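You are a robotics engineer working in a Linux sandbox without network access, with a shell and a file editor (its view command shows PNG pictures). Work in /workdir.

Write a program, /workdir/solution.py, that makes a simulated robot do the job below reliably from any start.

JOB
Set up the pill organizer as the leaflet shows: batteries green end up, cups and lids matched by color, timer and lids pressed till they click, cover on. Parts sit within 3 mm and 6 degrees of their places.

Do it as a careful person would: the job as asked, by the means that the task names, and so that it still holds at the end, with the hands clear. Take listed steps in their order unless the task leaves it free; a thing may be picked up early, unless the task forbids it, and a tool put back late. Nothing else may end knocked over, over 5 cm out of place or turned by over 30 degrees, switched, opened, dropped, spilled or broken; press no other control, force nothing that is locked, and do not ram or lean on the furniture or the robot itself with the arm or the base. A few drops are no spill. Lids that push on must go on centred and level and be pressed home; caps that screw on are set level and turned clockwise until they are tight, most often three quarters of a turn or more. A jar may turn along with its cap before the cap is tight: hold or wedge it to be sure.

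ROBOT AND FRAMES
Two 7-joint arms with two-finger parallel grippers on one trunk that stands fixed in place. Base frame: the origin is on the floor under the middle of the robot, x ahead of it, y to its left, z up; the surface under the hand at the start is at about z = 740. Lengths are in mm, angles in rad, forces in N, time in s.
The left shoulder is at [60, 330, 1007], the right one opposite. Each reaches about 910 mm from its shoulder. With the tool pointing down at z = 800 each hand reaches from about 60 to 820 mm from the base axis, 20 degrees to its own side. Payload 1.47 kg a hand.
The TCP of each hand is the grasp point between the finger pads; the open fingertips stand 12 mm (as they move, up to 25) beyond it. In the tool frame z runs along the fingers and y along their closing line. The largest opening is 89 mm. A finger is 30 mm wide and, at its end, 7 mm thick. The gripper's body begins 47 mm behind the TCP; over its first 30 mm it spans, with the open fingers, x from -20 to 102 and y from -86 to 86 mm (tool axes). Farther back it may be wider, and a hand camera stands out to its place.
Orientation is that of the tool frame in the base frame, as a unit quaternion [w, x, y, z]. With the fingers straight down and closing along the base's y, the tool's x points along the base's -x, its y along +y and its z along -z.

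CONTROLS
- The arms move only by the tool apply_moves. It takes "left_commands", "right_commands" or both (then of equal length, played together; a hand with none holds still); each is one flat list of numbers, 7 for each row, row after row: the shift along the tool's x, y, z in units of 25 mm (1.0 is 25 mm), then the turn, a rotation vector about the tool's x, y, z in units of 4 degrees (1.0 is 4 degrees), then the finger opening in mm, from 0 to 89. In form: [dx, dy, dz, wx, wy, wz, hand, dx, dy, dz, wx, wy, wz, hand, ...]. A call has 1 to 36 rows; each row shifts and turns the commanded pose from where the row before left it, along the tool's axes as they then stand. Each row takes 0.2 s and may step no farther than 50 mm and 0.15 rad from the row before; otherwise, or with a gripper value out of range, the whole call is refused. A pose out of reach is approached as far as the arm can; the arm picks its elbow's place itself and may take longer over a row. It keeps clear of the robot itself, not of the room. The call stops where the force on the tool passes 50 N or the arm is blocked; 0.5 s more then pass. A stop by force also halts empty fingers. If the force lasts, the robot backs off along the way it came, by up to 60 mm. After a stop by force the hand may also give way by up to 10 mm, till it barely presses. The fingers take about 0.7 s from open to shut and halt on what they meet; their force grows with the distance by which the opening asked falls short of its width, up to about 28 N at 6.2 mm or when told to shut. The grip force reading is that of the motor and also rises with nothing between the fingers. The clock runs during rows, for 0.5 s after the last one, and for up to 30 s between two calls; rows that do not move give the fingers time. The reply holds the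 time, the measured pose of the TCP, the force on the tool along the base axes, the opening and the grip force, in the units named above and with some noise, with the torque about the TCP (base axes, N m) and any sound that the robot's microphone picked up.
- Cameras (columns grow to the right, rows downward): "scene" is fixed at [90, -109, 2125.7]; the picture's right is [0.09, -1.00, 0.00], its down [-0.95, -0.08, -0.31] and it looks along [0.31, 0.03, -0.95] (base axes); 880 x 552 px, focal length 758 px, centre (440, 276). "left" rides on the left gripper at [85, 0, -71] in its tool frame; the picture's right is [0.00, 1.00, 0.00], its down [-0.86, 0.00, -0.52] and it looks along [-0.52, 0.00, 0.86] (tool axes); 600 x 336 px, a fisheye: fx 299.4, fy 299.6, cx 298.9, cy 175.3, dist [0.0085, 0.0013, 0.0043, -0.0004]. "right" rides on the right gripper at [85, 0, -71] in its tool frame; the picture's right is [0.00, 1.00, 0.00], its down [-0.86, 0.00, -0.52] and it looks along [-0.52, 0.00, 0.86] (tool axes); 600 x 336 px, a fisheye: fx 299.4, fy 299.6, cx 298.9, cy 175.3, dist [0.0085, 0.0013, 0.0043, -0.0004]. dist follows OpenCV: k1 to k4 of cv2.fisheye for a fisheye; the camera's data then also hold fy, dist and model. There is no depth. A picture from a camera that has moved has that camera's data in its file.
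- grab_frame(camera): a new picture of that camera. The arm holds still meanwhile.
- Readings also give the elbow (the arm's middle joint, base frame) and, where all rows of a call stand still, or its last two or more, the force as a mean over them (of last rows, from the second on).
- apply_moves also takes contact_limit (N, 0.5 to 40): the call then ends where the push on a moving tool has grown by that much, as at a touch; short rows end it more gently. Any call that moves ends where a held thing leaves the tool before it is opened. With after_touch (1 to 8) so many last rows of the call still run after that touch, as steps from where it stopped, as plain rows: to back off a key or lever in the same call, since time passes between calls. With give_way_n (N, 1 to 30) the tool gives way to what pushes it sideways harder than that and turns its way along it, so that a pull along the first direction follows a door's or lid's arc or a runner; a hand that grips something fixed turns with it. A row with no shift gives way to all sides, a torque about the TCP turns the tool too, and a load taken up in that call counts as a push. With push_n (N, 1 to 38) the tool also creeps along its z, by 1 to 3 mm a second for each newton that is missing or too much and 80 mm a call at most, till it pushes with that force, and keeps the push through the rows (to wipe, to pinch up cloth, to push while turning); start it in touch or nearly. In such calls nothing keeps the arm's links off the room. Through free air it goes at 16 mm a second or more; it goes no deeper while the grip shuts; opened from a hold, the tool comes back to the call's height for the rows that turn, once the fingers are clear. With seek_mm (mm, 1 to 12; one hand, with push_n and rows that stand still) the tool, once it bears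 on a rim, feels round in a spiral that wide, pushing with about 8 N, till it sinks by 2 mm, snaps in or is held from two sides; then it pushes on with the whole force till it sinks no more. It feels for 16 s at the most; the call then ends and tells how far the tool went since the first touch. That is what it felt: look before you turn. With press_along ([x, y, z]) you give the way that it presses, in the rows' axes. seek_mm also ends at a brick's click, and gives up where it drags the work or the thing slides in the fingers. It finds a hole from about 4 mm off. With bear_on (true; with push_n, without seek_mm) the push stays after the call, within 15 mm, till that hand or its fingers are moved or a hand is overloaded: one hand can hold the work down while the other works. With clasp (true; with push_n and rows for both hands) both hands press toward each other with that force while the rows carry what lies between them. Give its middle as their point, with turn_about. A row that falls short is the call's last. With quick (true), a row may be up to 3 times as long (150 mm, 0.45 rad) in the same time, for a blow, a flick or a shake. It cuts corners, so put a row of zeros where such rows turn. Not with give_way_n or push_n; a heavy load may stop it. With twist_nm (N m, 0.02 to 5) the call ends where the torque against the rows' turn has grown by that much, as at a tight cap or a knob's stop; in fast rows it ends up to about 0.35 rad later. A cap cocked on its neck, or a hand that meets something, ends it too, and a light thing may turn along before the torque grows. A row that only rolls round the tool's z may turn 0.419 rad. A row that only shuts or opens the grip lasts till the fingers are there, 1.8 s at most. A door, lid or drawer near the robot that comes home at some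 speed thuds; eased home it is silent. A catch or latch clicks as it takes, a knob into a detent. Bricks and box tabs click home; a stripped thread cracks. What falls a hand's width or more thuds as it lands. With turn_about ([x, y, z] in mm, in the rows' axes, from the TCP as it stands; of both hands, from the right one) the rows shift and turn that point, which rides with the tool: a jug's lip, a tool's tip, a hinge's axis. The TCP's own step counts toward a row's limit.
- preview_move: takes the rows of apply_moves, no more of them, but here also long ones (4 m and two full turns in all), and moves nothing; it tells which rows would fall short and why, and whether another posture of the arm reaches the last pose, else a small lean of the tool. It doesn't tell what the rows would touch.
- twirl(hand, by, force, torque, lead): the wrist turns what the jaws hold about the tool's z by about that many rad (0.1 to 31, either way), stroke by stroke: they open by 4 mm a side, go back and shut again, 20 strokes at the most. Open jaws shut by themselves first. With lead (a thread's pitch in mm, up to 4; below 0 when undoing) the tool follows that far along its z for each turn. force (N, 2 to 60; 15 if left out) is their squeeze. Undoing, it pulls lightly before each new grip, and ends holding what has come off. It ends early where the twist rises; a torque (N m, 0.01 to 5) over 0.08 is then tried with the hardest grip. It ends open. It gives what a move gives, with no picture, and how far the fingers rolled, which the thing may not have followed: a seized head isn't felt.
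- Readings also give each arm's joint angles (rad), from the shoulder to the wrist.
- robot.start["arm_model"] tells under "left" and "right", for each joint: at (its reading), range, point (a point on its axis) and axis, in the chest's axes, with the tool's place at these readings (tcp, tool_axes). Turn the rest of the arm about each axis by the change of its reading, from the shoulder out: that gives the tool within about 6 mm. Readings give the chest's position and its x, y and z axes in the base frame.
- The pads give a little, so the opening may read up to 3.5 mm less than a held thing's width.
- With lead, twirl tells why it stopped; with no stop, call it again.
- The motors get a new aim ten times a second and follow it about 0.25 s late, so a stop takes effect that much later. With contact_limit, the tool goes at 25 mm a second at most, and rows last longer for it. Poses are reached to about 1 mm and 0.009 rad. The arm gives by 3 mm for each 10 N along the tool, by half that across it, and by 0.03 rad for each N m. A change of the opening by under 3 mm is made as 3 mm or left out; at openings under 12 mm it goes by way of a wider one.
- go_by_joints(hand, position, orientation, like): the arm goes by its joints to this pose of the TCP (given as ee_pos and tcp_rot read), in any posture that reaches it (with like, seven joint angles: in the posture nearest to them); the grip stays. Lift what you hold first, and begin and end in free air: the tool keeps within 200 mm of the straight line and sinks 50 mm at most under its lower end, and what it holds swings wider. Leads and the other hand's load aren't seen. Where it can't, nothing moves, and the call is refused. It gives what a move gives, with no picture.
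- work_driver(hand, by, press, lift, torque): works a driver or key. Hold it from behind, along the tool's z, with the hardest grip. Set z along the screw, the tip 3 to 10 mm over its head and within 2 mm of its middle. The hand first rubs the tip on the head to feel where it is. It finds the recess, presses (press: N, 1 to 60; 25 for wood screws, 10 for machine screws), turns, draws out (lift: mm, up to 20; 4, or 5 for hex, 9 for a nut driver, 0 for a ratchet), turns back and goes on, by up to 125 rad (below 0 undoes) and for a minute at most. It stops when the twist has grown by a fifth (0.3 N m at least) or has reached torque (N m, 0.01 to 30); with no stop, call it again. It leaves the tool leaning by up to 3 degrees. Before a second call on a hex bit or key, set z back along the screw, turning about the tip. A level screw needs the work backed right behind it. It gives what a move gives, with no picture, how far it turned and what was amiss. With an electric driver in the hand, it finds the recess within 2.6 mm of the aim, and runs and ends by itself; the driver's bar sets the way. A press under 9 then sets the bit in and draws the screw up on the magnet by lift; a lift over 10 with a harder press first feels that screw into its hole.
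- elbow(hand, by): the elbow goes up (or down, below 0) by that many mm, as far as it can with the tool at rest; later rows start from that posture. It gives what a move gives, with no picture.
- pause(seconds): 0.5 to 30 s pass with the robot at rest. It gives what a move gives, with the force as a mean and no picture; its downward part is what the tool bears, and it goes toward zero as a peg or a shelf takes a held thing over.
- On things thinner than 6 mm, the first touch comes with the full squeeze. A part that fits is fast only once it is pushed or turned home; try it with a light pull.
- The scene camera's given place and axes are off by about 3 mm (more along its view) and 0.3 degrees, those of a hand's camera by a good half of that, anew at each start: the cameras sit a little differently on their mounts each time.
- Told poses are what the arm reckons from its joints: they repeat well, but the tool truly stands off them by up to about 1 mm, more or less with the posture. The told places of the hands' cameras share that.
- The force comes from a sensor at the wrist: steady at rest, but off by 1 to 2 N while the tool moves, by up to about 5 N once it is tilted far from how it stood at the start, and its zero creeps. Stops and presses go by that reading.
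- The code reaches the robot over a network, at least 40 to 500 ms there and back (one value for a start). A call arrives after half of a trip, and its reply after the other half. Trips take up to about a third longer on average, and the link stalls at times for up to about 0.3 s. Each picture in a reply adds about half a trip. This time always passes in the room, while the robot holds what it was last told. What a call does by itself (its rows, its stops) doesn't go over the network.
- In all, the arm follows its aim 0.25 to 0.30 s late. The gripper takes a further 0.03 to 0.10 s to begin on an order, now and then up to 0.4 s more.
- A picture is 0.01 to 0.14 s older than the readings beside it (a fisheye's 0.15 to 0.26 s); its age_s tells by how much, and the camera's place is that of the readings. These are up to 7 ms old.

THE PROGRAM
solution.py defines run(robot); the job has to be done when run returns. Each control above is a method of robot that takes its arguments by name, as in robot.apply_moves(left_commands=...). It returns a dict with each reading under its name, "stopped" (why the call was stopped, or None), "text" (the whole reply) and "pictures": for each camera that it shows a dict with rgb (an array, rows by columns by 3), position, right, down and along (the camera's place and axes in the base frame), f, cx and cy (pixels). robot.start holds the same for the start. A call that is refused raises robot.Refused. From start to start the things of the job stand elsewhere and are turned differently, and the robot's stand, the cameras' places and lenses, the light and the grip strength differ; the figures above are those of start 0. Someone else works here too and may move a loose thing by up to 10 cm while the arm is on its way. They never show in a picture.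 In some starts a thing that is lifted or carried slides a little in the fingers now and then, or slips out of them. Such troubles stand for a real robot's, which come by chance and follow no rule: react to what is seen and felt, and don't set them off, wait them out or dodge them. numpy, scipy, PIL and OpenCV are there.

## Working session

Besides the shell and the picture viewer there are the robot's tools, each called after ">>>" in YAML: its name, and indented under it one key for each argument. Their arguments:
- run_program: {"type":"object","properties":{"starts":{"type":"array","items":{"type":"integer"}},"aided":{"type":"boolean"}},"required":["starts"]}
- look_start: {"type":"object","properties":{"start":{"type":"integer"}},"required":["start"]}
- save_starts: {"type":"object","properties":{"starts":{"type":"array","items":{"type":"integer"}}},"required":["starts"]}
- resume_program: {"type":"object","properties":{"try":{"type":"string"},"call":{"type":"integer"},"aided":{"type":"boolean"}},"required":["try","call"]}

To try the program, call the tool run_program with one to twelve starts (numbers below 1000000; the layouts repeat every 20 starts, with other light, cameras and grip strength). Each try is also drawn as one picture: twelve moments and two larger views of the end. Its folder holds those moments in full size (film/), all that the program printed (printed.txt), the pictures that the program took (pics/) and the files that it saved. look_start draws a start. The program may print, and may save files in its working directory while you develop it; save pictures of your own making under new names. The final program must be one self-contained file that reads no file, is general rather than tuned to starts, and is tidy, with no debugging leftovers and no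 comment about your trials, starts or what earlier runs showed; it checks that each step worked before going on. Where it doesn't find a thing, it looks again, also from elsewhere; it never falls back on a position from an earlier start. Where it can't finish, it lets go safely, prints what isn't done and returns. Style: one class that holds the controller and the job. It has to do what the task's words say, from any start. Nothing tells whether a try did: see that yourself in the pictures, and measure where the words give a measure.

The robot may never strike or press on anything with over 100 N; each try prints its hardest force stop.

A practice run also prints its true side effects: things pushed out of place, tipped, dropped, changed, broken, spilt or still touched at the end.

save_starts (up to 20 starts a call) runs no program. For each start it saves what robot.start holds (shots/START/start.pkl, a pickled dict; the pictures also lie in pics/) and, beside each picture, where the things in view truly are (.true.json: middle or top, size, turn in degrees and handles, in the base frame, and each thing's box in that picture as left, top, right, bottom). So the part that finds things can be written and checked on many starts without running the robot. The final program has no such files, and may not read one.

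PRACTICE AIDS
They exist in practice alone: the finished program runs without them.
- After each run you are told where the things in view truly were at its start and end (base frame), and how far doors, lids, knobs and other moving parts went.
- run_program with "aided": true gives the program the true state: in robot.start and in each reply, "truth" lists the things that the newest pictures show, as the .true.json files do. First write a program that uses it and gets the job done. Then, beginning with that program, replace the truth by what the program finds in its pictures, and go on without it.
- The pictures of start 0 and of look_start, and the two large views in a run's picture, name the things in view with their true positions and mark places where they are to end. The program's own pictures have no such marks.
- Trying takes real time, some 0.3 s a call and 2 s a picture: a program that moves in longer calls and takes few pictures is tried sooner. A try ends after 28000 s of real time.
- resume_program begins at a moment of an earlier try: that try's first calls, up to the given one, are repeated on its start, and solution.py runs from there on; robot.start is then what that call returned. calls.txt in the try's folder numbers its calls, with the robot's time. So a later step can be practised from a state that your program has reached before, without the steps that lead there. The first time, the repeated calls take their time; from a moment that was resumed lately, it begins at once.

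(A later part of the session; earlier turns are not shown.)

View /workdir/v/leaf.png

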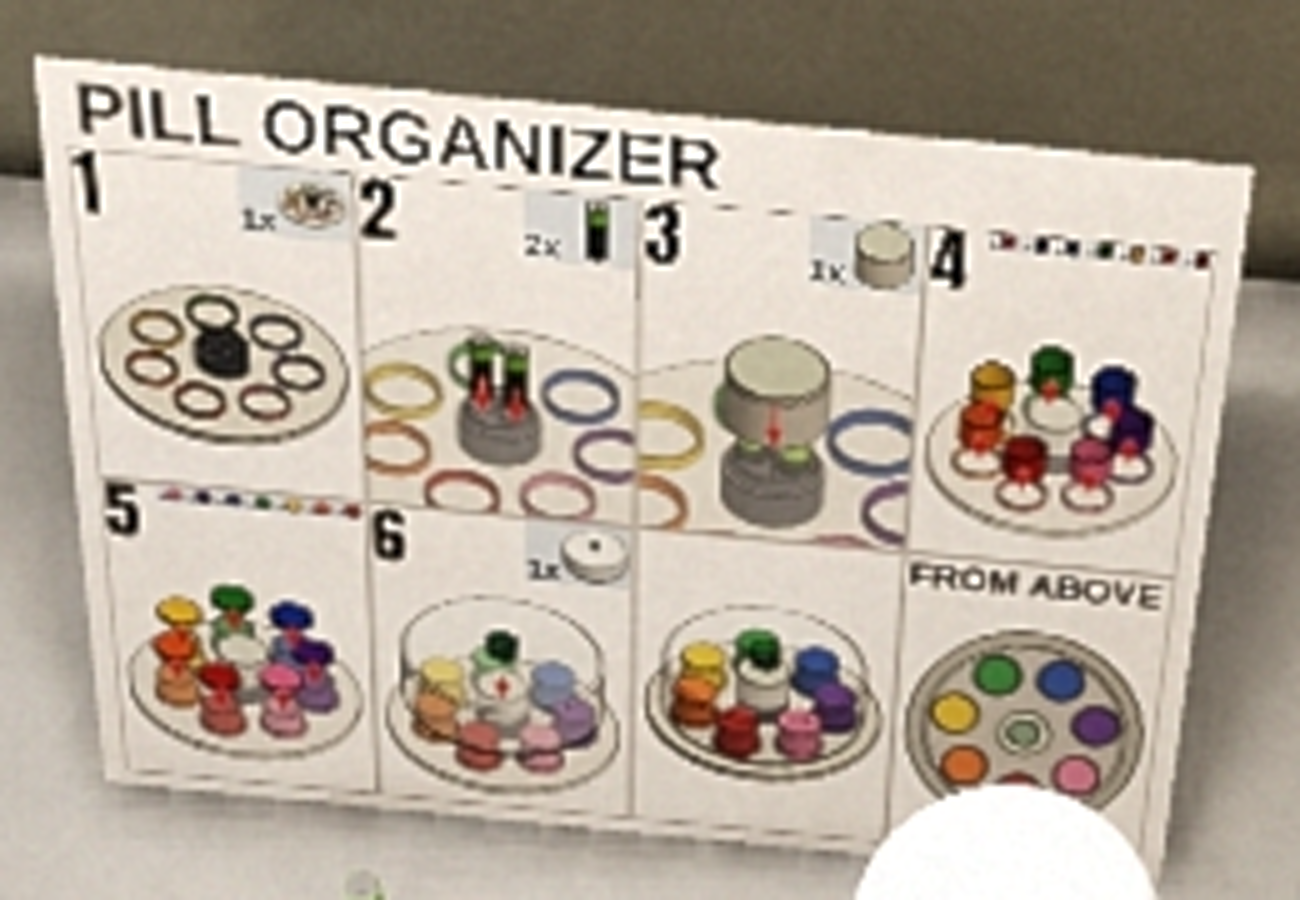

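View /workdir/v/r0.png

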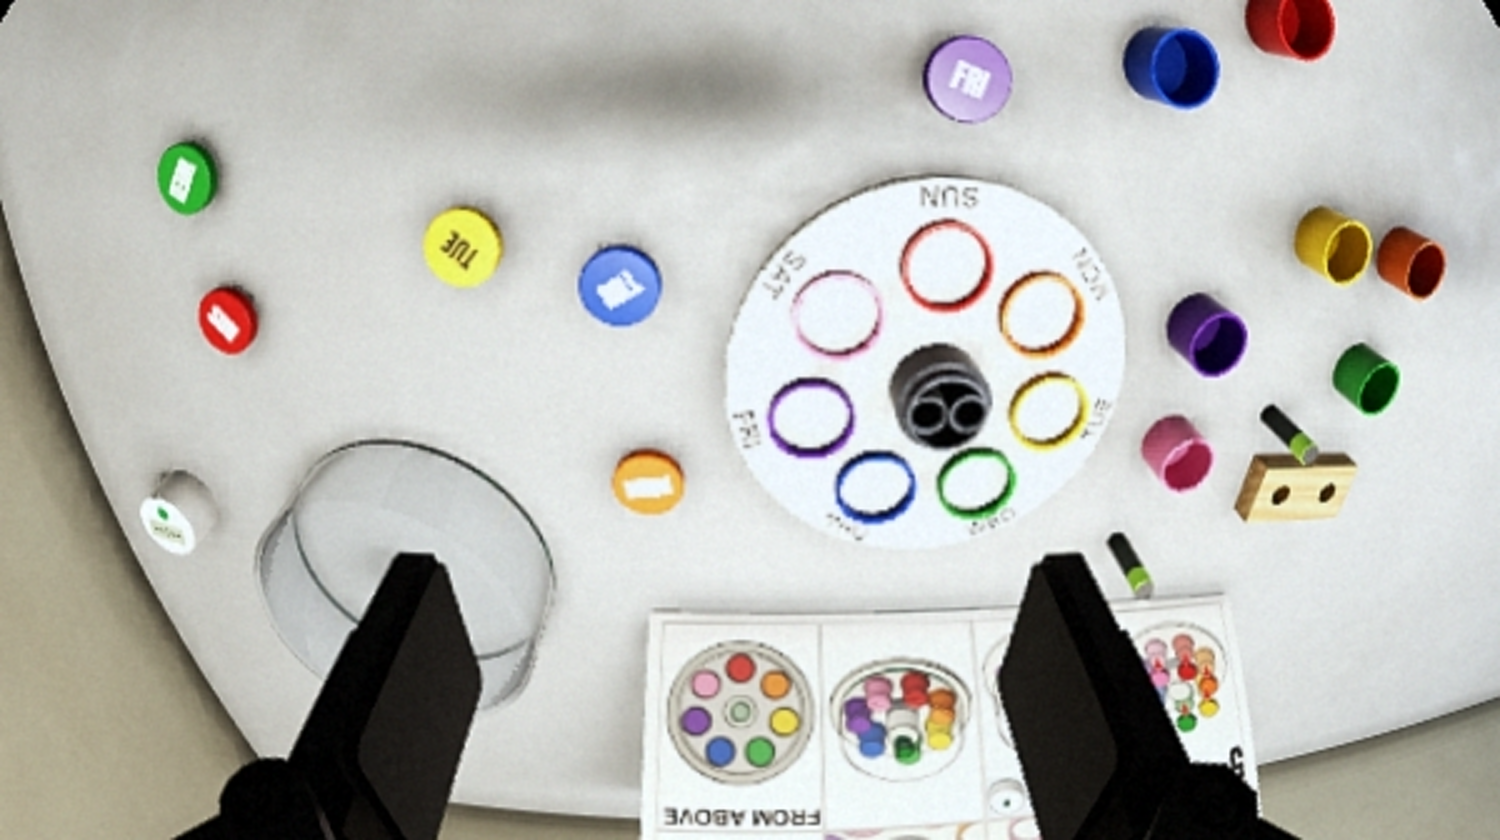

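View /workdir/v/m0.png

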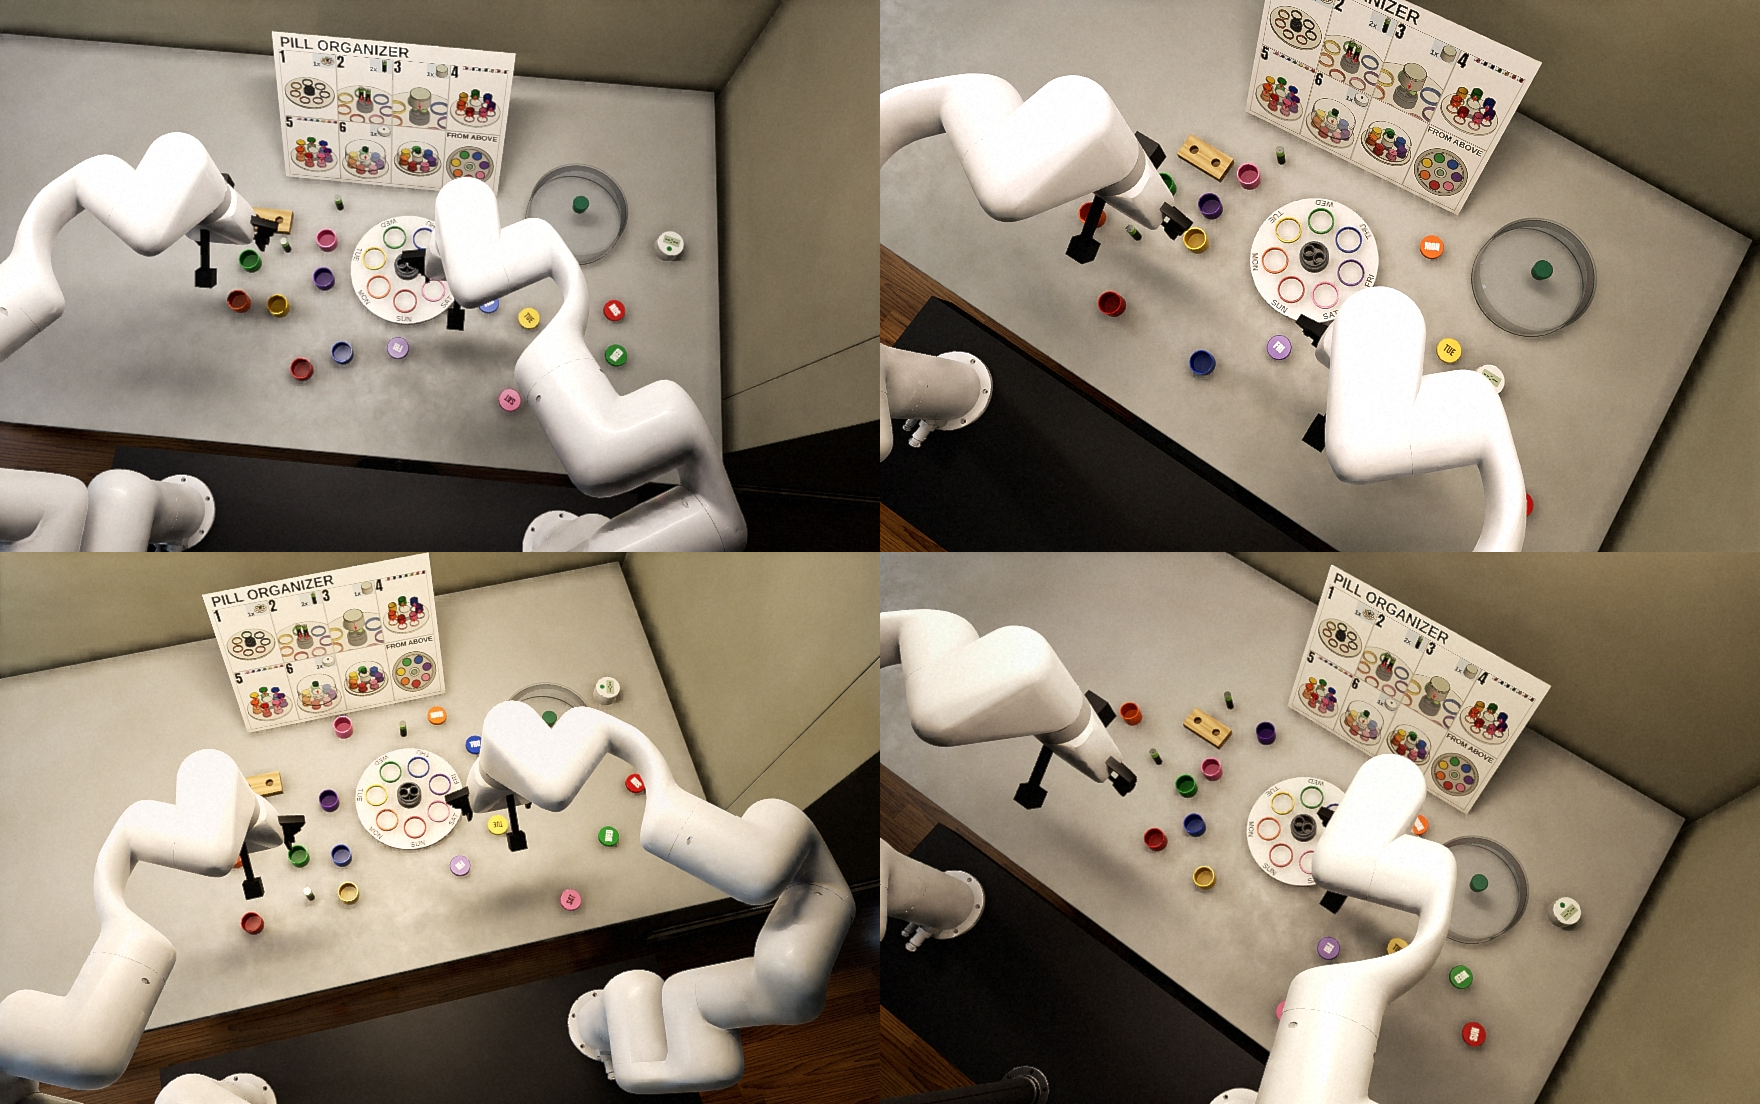

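View /workdir/v/m4.png

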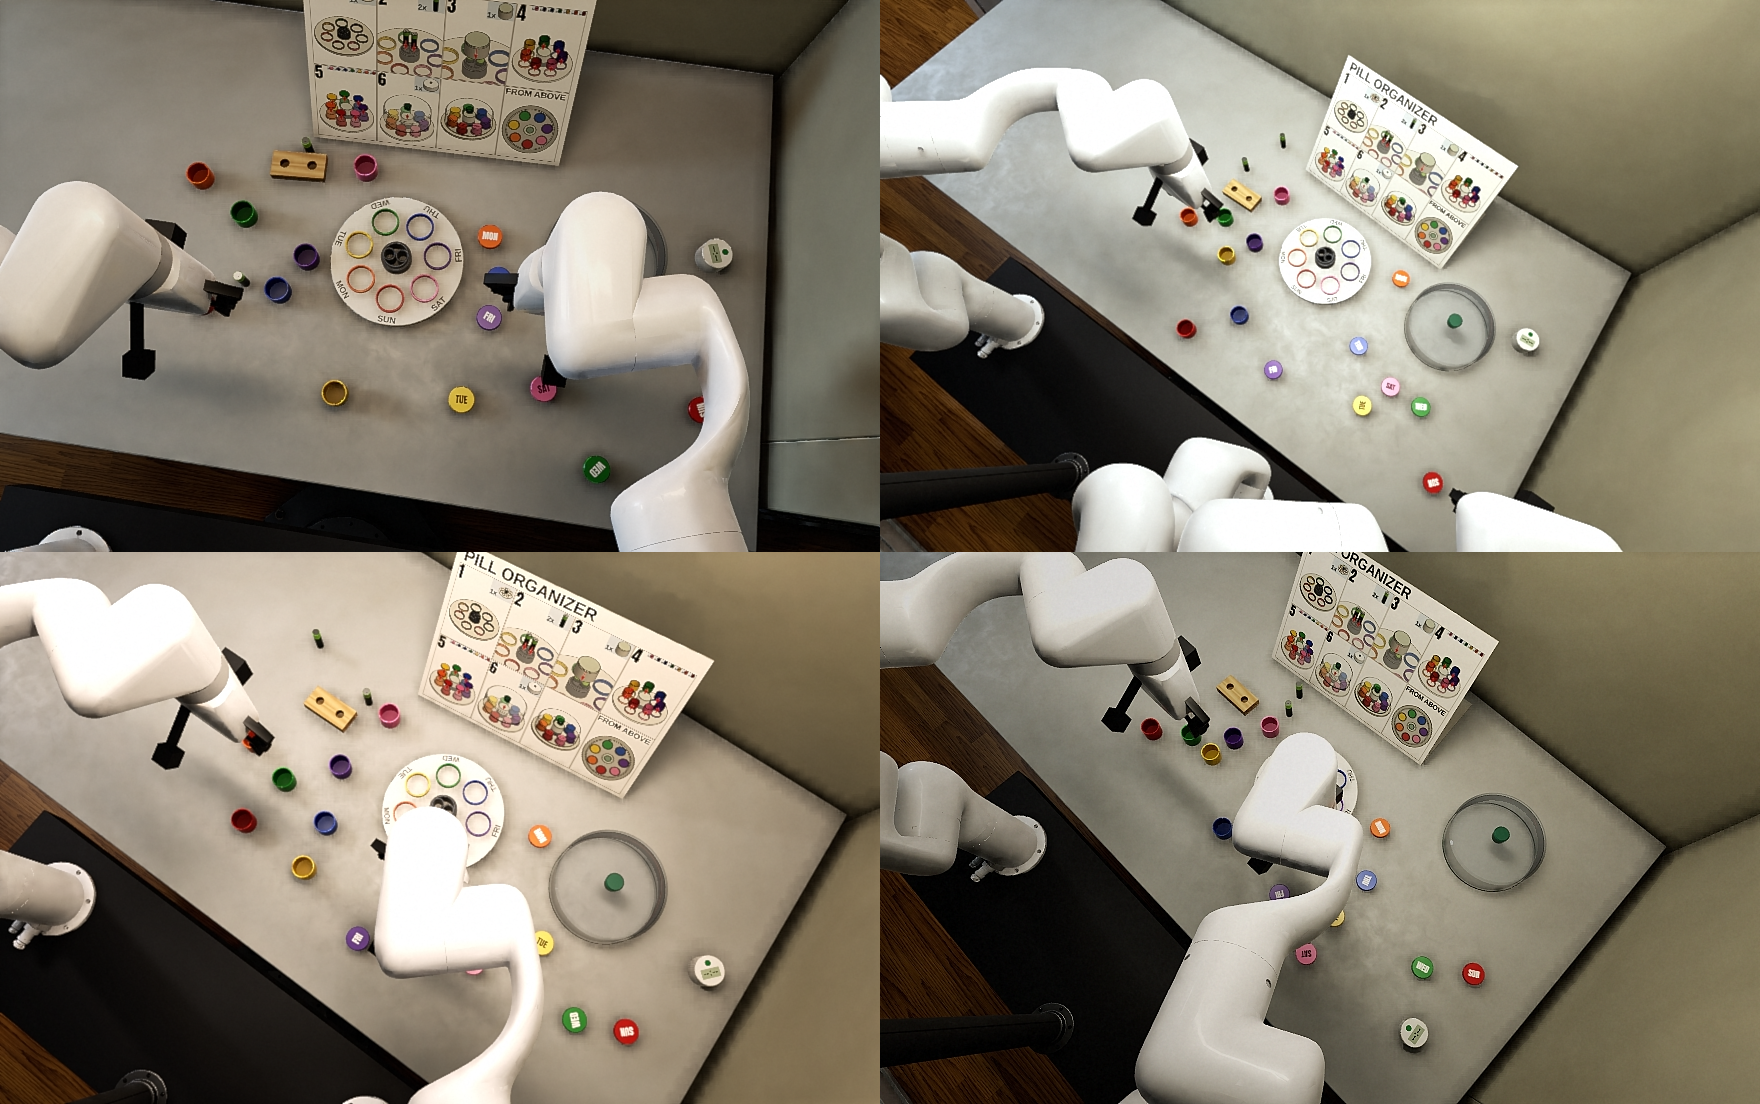

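View /workdir/v/m8.png

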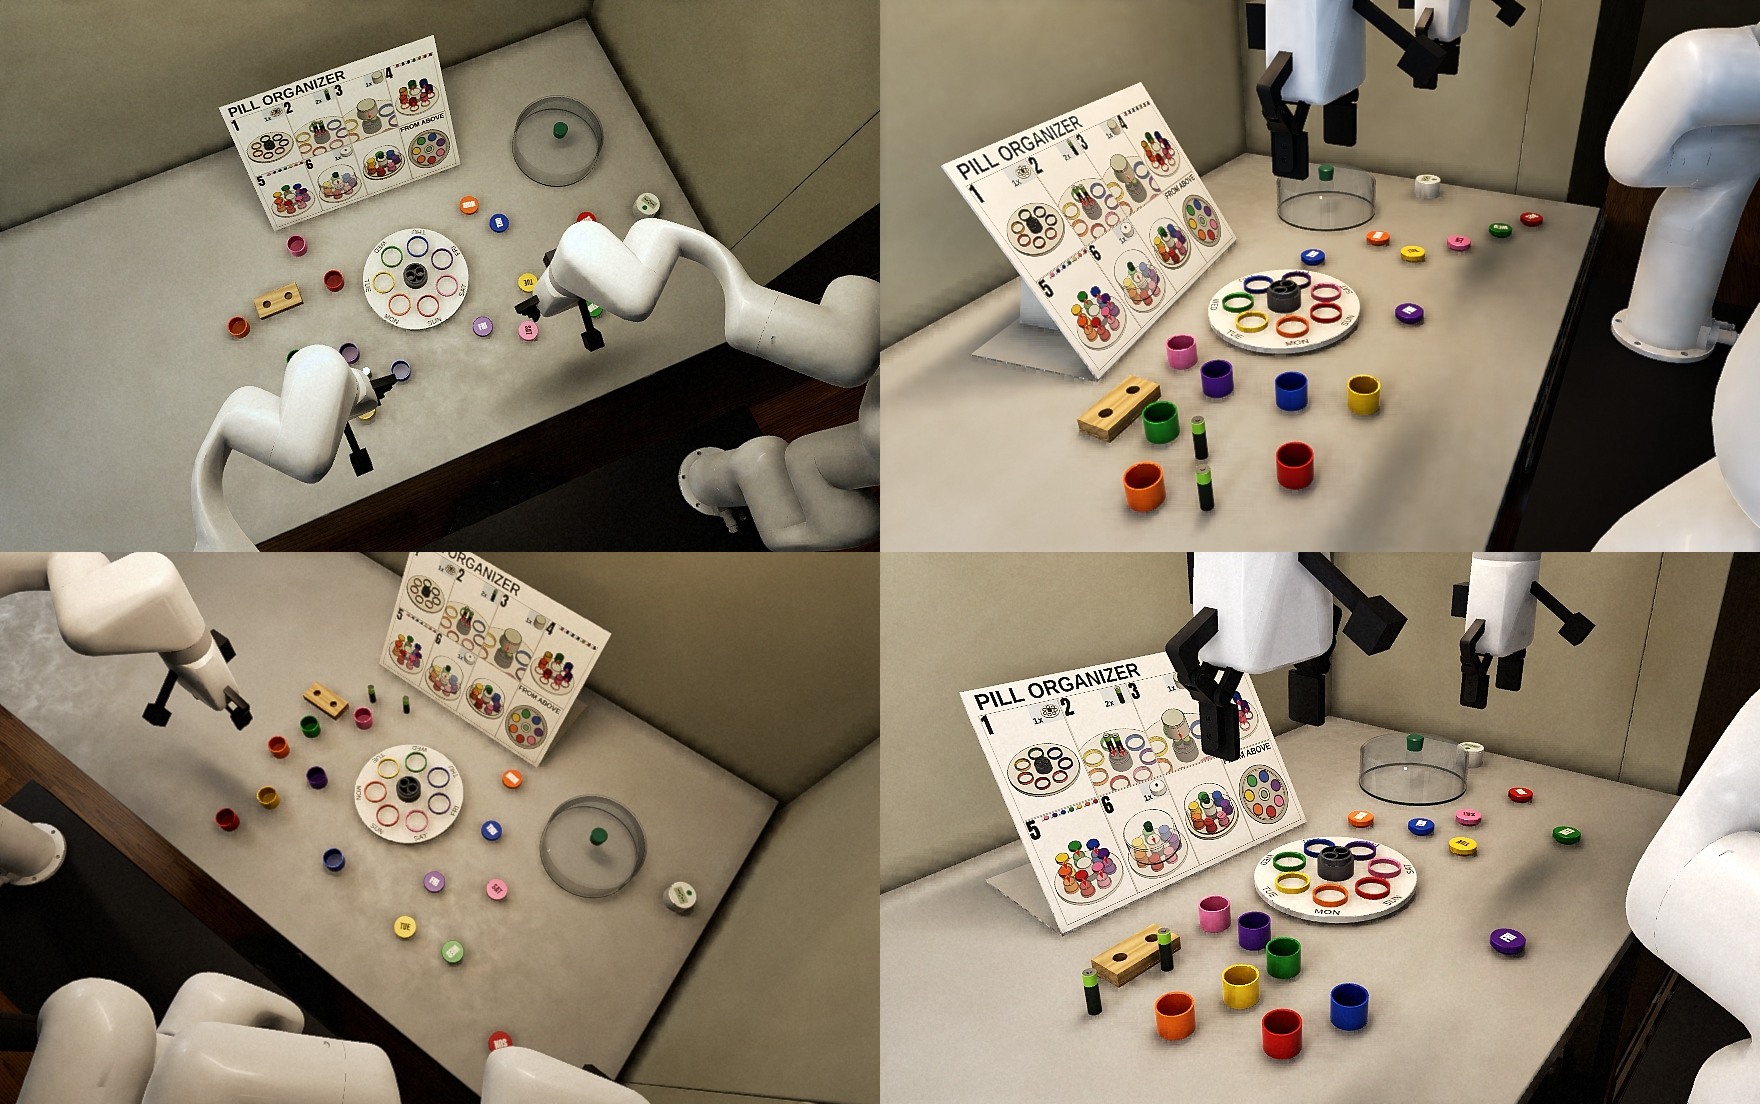

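```bash
cd /workdir; cat > tr.py <<'E'
import json,pickle,glob,numpy as np
def things(i):
    T={}
    for f in glob.glob(f'shots/{i}/pics/*.true.json'):
        for t in json.load(open(f))['things']:
            T[(t['name'],tuple(t['centre']))]=t
    return list(T.values())
if __name__=='__main__':
  from collections import defaultdict
  R=defaultdict(list)
  for i in range(20):
    d=pickle.load(open(f'shots/{i}/start.pkl','rb'))
    T=things(i)
    n=defaultdict(int)
    for t in T: n[t['name']]+=1; R[t['name']].append(t['centre']+t['size']+[t['tilt']])
    b=[t for t in T if 'base' in t['name']]
    print(i,dict(n),b[0]['centre'],b[0]['yaw'],d['left_ee_pos'],d['right_ee_pos'],d['pictures']['scene']['position'],d['pictures']['scene']['f'],d['pictures']['right']['f'],d['chest position'])
  for k,v in R.items():
    v=np.array(v);print(k,v.min(0),v.max(0))
E
python3 tr.py
```

```text
0 {'pill organizer base': 1, 'day cup': 7, 'timer battery': 2, 'dust cover': 1, 'day lid': 5} [537.0, -19.0, 762.0] -88.0 [477.3, 240.4, 1014.3] [447.7, -117.5, 1018.4] [  90.  -109.  2125.7] 758.3 299.4 [0.1, 0.2, 1007.0]
1 {'pill organizer base': 1, 'day cup': 7, 'timer battery': 2, 'dust cover': 1, 'day lid': 5} [556.0, -49.0, 762.0] -93.0 [442.2, 137.1, 998.3] [412.3, -210.2, 1034.8] [ 319.6 -214.4 1831.5] 658.9 299.4 [0.0, 0.1, 1006.8]
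2 {'pill organizer base': 1, 'day cup': 7, 'timer battery': 2, 'dust cover': 1, 'day lid': 5} [569.0, -80.0, 762.0] -92.0 [426.2, 180.8, 1044.4] [416.7, -201.4, 1029.4] [  10.3  -11.  2161.9] 758.3 299.4 [0.1, 0.0, 1007.0]
3 {'pill organizer base': 1, 'day cup': 7, 'timer battery': 2, 'dust cover': 1, 'day lid': 5} [543.0, -122.0, 762.0] -95.0 [377.2, 106.8, 1063.3] [491.2, -276.7, 1021.6] [ 251.9 -352.3 1874.2] 626.2 299.4 [-0.0, 0.1, 1007.1]
4 {'pill organizer base': 1, 'day cup': 7, 'timer battery': 2, 'dust cover': 1, 'day lid': 5} [597.0, -65.0, 762.0] -90.0 [439.2, 145.7, 1034.4] [497.6, -285.8, 1028.5] [ 302.4 -181.7 1848.9] 705.2 299.4 [0.0, 0.1, 1007.1]
5 {'pill organizer base': 1, 'day cup': 7, 'timer battery': 2, 'dust cover': 1, 'day lid': 5} [588.0, -158.0, 762.0] -96.0 [459.3, 57.5, 1006.8] [298.4, -651.5, 1031.3] [ 242.3 -392.5 1806.5] 480.7 299.4 [0.0, -0.2, 1006.9]
6 {'pill organizer base': 1, 'day cup': 7, 'timer battery': 2, 'dust cover': 1, 'day lid': 5} [569.0, -123.0, 762.0] -89.0 [440.9, 139.9, 1027.7] [409.4, -214.8, 1029.4] [ 307.3 -300.5 1884.7] 662.6 299.4 [0.1, -0.0, 1006.9]
7 {'pill organizer base': 1, 'day cup': 7, 'timer battery': 2, 'dust cover': 1, 'day lid': 5} [555.0, -6.0, 762.0] -92.0 [437.2, 152.4, 1033.3] [443.7, -131.8, 982.0] [ 270.5 -324.5 1812.2] 547.4 299.4 [0.1, -0.0, 1007.0]
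8 {'pill organizer base': 1, 'day cup': 7, 'timer battery': 2, 'dust cover': 1, 'day lid': 5} [647.0, 35.0, 762.0] -90.0 [396.3, 237.8, 1087.9] [438.4, -148.1, 1008.0] [ 198.   163.5 2223.3] 758.3 299.4 [0.1, 0.2, 1007.0]
9 {'pill organizer base': 1, 'day cup': 7, 'timer battery': 2, 'dust cover': 1, 'day lid': 5} [547.0, -165.0, 762.0] -90.0 [389.5, 40.2, 1066.8] [410.9, -374.1, 1050.5] [ 124.4  560.  1251.1] 681.1 299.4 [-0.2, -0.1, 1006.9]
10 {'pill organizer base': 1, 'day cup': 7, 'timer battery': 2, 'dust cover': 1, 'day lid': 5} [597.0, -165.0, 762.0] -90.0 [452.5, 96.3, 992.4] [280.9, -664.1, 991.2] [ 233.5 -512.9 1796.4] 581.2 299.4 [-0.0, 0.1, 1007.0]
11 {'pill organizer base': 1, 'day cup': 7, 'timer battery': 2, 'dust cover': 1, 'day lid': 5} [588.0, 31.0, 762.0] -99.0 [435.4, 340.0, 1069.9] [452.2, -99.6, 999.6] [  87.2  742.7 1240.8] 744.8 299.4 [0.1, 0.1, 1007.0]
12 {'pill organizer base': 1, 'day cup': 7, 'timer battery': 2, 'dust cover': 1, 'day lid': 5} [498.0, -62.0, 762.0] -96.0 [430.6, 170.1, 996.6] [416.6, -200.4, 1018.4] [  36.1 -293.7 2125.4] 758.3 299.4 [0.1, 0.0, 1007.0]
13 {'pill organizer base': 1, 'day cup': 7, 'timer battery': 2, 'dust cover': 1, 'day lid': 5} [547.0, -65.0, 762.0] -90.0 [478.9, 235.8, 978.3] [438.7, -148.7, 1045.4] [  23.8  -48.3 2137.6] 758.3 299.4 [-0.1, -0.1, 1007.2]
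14 {'pill organizer base': 1, 'day cup': 7, 'timer battery': 2, 'dust cover': 1, 'day lid': 5} [558.0, -3.0, 762.0] -96.0 [421.6, 190.4, 1012.6] [576.9, -245.9, 1000.4] [ 111.5 -205.9 1812.4] 678.7 299.4 [0.1, -0.0, 1007.0]
15 {'pill organizer base': 1, 'day cup': 7, 'timer battery': 2, 'dust cover': 1, 'day lid': 5} [647.0, -115.0, 762.0] -90.0 [435.4, 158.1, 1002.6] [387.3, -253.3, 1088.4] [ 405.9 -133.3 1855.2] 607.4 299.4 [-0.1, -0.1, 1006.9]
16 {'pill organizer base': 1, 'day cup': 7, 'timer battery': 2, 'dust cover': 1, 'day lid': 5} [647.0, -165.0, 762.0] -90.0 [384.7, 74.1, 1065.2] [441.2, -258.6, 1069.2] [ 413.9 -162.5 1876.8] 606.6 299.4 [-0.0, 0.0, 1007.1]
17 {'pill organizer base': 1, 'day cup': 7, 'timer battery': 2, 'dust cover': 1, 'day lid': 5} [547.0, -115.0, 762.0] -90.0 [451.3, 102.3, 1013.9] [377.0, -268.7, 1088.0] [ 167.6 -106.2 1805.5] 679.9 299.4 [-0.1, 0.1, 1006.8]
18 {'pill organizer base': 1, 'day cup': 7, 'timer battery': 2, 'dust cover': 1, 'day lid': 5} [638.0, -16.0, 762.0] -92.0 [423.9, 185.1, 1005.3] [428.5, -174.9, 1040.1] [ 354.3 -245.4 1821.5] 588.8 299.4 [-0.1, -0.1, 1007.0]
19 {'pill organizer base': 1, 'day cup': 7, 'timer battery': 2, 'dust cover': 1, 'day lid': 5} [547.0, -15.0, 762.0] -90.0 [417.2, 200.5, 1029.8] [442.9, -135.7, 985.2] [ 266.8 -161.3 1857.7] 638.0 299.4 [0.1, 0.1, 1007.1]
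pill organizer base [ 498. -165.  762.  216.  216.   44.    0.] [647.  35. 762. 216. 216.  44.   0.]
day cup [ 272. -142.  755.   38.   38.   30.    0.] [813. 400. 755.  38.  38.  30.   0.]
timer battery [389. -98. 765.  14.  14.  50.   0.] [788. 394. 765.  14.  14.  50.   0.]
dust cover [ 592. -525.  784.  187.  187.   88.    0.] [ 889. -320.  784.  187.  187.   88.    0.]
day lid [ 291. -660.  747.   40.   40.   14.    0.] [753. -83. 747.  40.  40.  14.   0.]
```

View /workdir/v/m12.png

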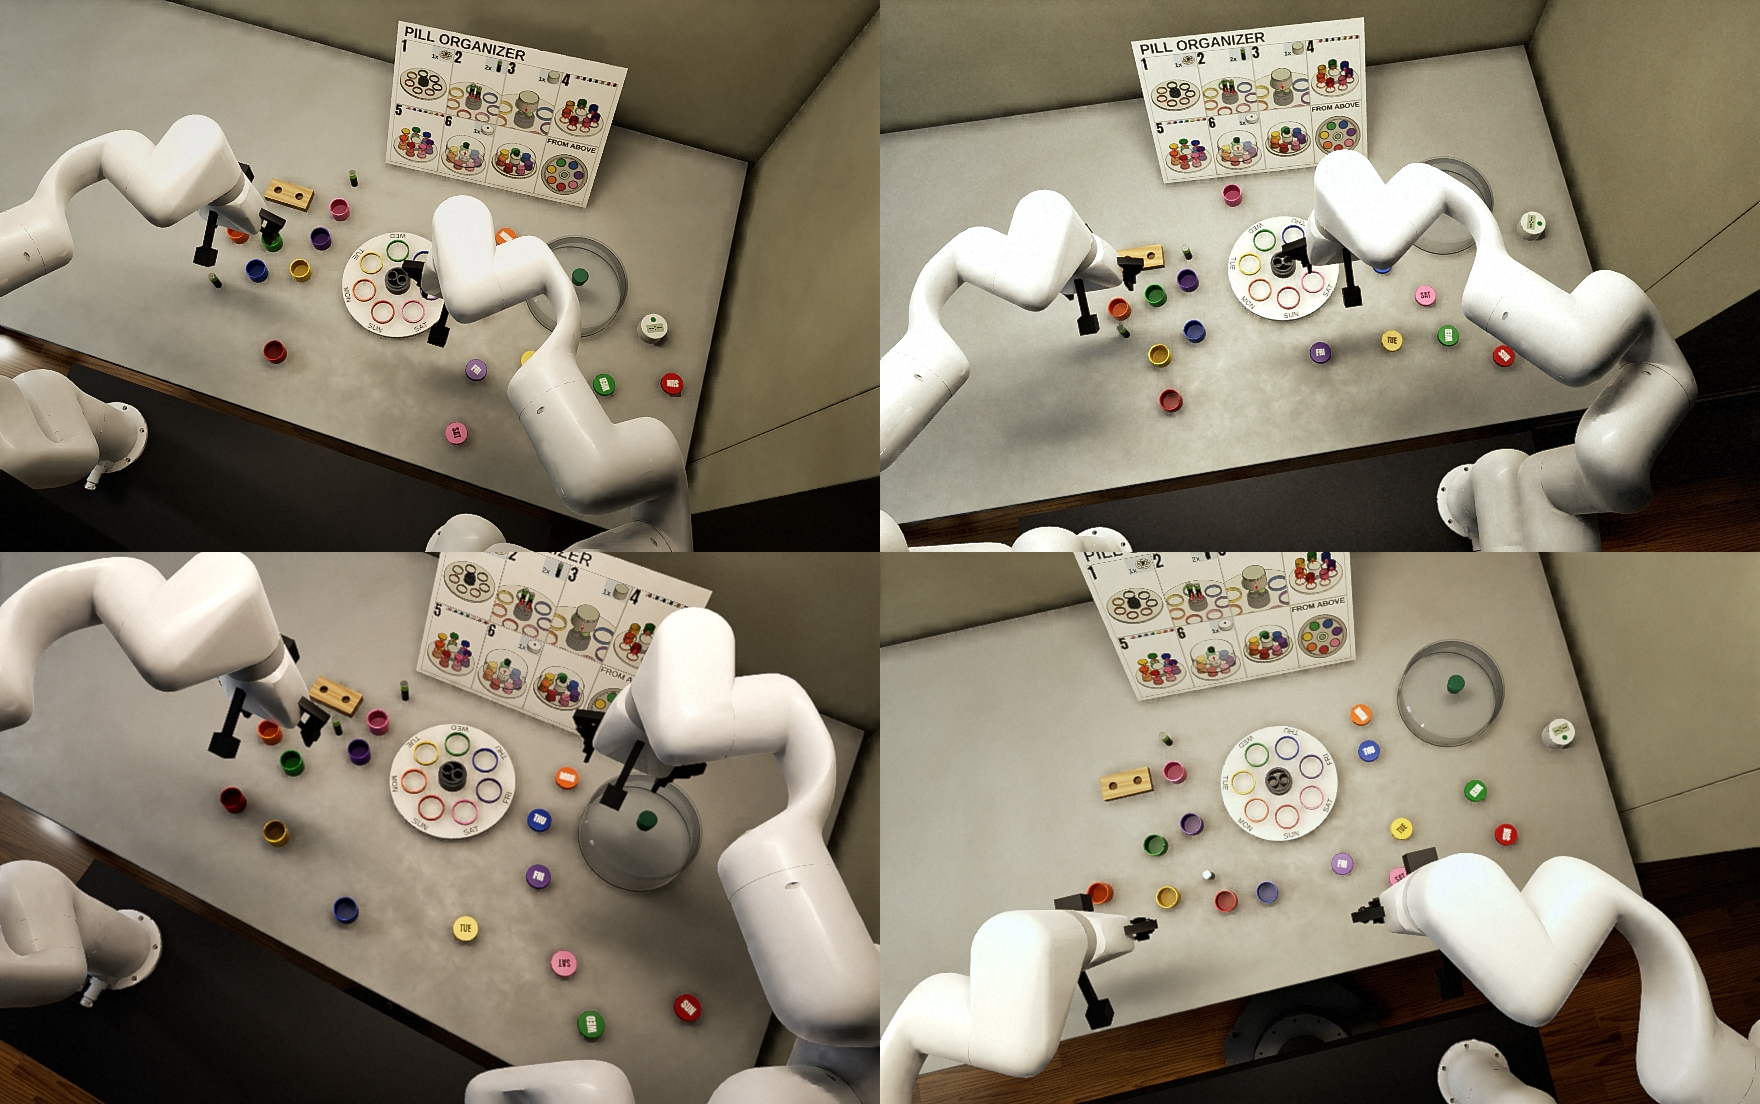

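View /workdir/v/m16.png

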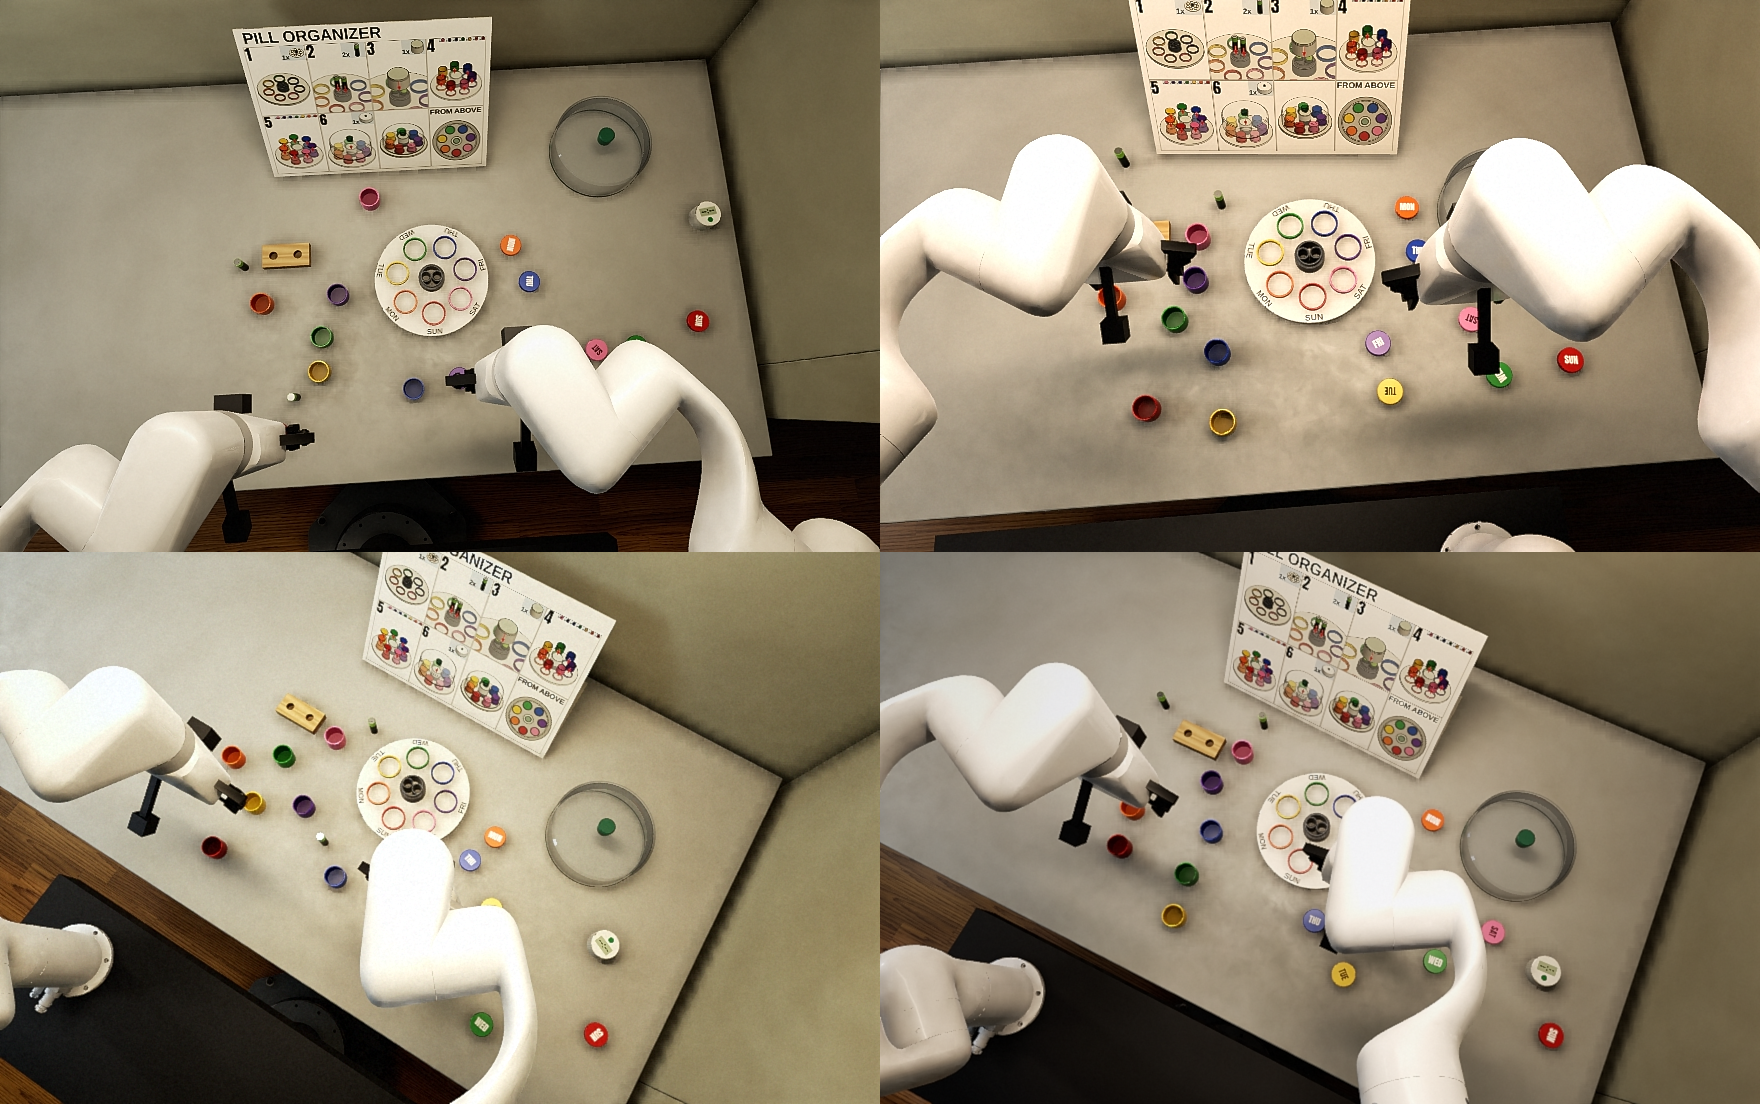

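>>> look_start:
  start: 11

```text
time_s: 0.0
left_ee_pos: [435.4, 340.0, 1069.9]
left_tcp_rot: [0.001, 0.0, 1.0, -0.001]
left_ft_force: [0.0, 0.0, 0.0]
left_ft_torque: [0.0, 0.0, 0.0]
left_gripper_width: 88.8
left_grip_force: 0.1
left_joint angles: [-1.014, -0.531, 0.757, 2.082, 0.36, 1.468, 2.772]
left_elbow: [29.9, 213.0, 1279.0]
right_ee_pos: [452.2, -99.6, 999.6]
right_tcp_rot: [0.0, 0.001, 1.0, 0.0]
right_ft_force: [0.0, 0.0, 0.0]
right_ft_torque: [0.0, 0.0, 0.0]
right_gripper_width: 88.8
right_grip_force: 0.1
right_joint angles: [0.529, -0.068, 0.002, 2.023, 0.0, 1.187, -2.609]
right_elbow: [88.1, -314.0, 1302.9]
chest position: [0.1, 0.1, 1007.0]
chest axes: [[1.0, 0.0, 0.0], [0.0, 1.0, 0.0], [0.0, 0.0, 1.0]]
pictures: runs/002_start11/pics/000_scene.png, runs/002_start11/pics/000_right.png, runs/002_start11/pics/000_left.png
```

View /workdir/runs/002_start11/pics/000_scene.png

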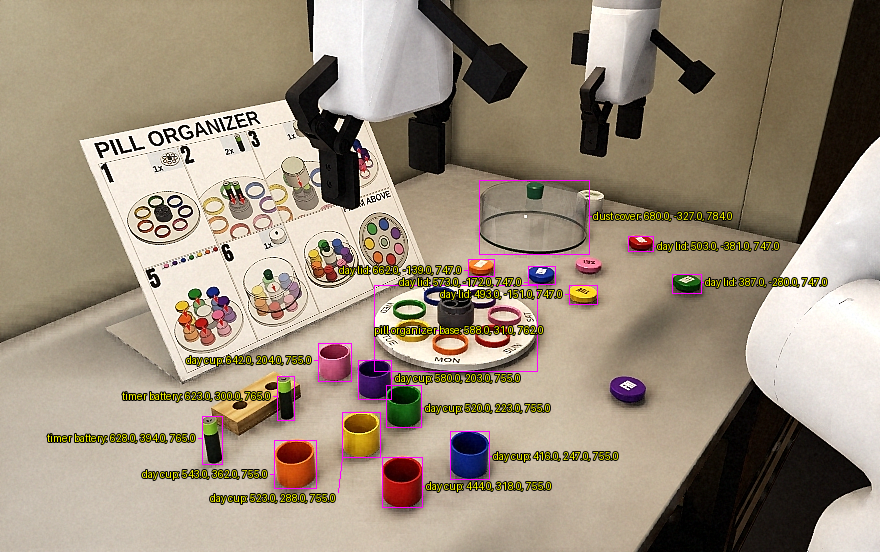

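```bash
cd /workdir; python3 -c "
import pickle,cv2,numpy as np
d=pickle.load(open('shots/11/start.pkl','rb'))
im=d['pictures']['scene']['rgb']
c=im[90:400,70:440]
cv2.imwrite('v/leaf.png',cv2.resize(c[:,:,::-1],None,fx=4,fy=4,interpolation=cv2.INTER_CUBIC))
"; python3 - <<'E'
import sys; sys.path.insert(0,'/workdir')
from tr import *
for i in range(20):
    T=things(i)
    b=[t for t in T if 'base' in t['name']][0]['centre']
    print(i,'base',b[:2],'bat',[t['centre'][:2] for t in T if 'batt' in t['name']],'cover',[t['centre'][:2] for t in T if 'cover' in t['name']], 'maxcupreach',max(round(np.hypot(t['centre'][0]-60,t['centre'][1]-330)) for t in T if 'cup' in t['name'] or 'batt' in t['name']), 'cover reach',[round(np.hypot(t['centre'][0]-60,t['centre'][1]+330)) for t in T if 'cover' in t['name']], 'base reach', round(np.hypot(b[0]-60,b[1]-330)), round(np.hypot(b[0]-60,b[1]+330)))
E
```

```text
0 base [537.0, -19.0] bat [[558.0, 215.0], [654.0, 126.0]] cover [[669.0, -332.0]] maxcupreach 628 cover reach [609] base reach 591 569
1 base [556.0, -49.0] bat [[679.0, 97.0], [431.0, 231.0]] cover [[715.0, -371.0]] maxcupreach 661 cover reach [656] base reach 624 570
2 base [569.0, -80.0] bat [[413.0, 147.0], [715.0, -98.0]] cover [[645.0, -381.0]] maxcupreach 782 cover reach [587] base reach 654 567
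3 base [543.0, -122.0] bat [[679.0, 156.0], [499.0, 198.0]] cover [[618.0, -440.0]] maxcupreach 665 cover reach [569] base reach 662 526
4 base [597.0, -65.0] bat [[766.0, 113.0], [525.0, 173.0]] cover [[646.0, -392.0]] maxcupreach 756 cover reach [589] base reach 667 599
5 base [588.0, -158.0] bat [[788.0, 116.0], [678.0, 150.0]] cover [[611.0, -475.0]] maxcupreach 759 cover reach [570] base reach 719 555
6 base [569.0, -123.0] bat [[664.0, 113.0], [705.0, 260.0]] cover [[616.0, -428.0]] maxcupreach 658 cover reach [565] base reach 681 549
7 base [555.0, -6.0] bat [[659.0, 148.0], [707.0, 165.0]] cover [[730.0, -355.0]] maxcupreach 668 cover reach [670] base reach 598 592
8 base [647.0, 35.0] bat [[500.0, 196.0], [488.0, 324.0]] cover [[808.0, -357.0]] maxcupreach 751 cover reach [748] base reach 657 691
9 base [547.0, -165.0] bat [[486.0, 127.0], [441.0, 183.0]] cover [[655.0, -525.0]] maxcupreach 641 cover reach [626] base reach 694 514
10 base [597.0, -165.0] bat [[748.0, -39.0], [725.0, 35.0]] cover [[711.0, -514.0]] maxcupreach 781 cover reach [677] base reach 730 562
11 base [588.0, 31.0] bat [[628.0, 394.0], [623.0, 300.0]] cover [[680.0, -327.0]] maxcupreach 595 cover reach [620] base reach 607 640
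12 base [498.0, -62.0] bat [[679.0, 96.0], [389.0, 271.0]] cover [[592.0, -388.0]] maxcupreach 662 cover reach [535] base reach 588 513
13 base [547.0, -65.0] bat [[464.0, 250.0], [603.0, 116.0]] cover [[618.0, -396.0]] maxcupreach 727 cover reach [562] base reach 627 554
14 base [558.0, -3.0] bat [[553.0, 222.0], [670.0, 149.0]] cover [[606.0, -320.0]] maxcupreach 636 cover reach [546] base reach 599 596
15 base [647.0, -115.0] bat [[509.0, 45.0], [772.0, 70.0]] cover [[734.0, -459.0]] maxcupreach 758 cover reach [686] base reach 737 625
16 base [647.0, -165.0] bat [[694.0, 192.0], [443.0, 96.0]] cover [[889.0, -508.0]] maxcupreach 845 cover reach [848] base reach 768 610
17 base [547.0, -115.0] bat [[751.0, 193.0], [660.0, 28.0]] cover [[612.0, -430.0]] maxcupreach 704 cover reach [561] base reach 660 532
18 base [638.0, -16.0] bat [[707.0, 118.0], [468.0, 74.0]] cover [[739.0, -356.0]] maxcupreach 681 cover reach [679] base reach 674 658
19 base [547.0, -15.0] bat [[646.0, 355.0], [691.0, 165.0]] cover [[667.0, -346.0]] maxcupreach 652 cover reach [607] base reach 597 580
```

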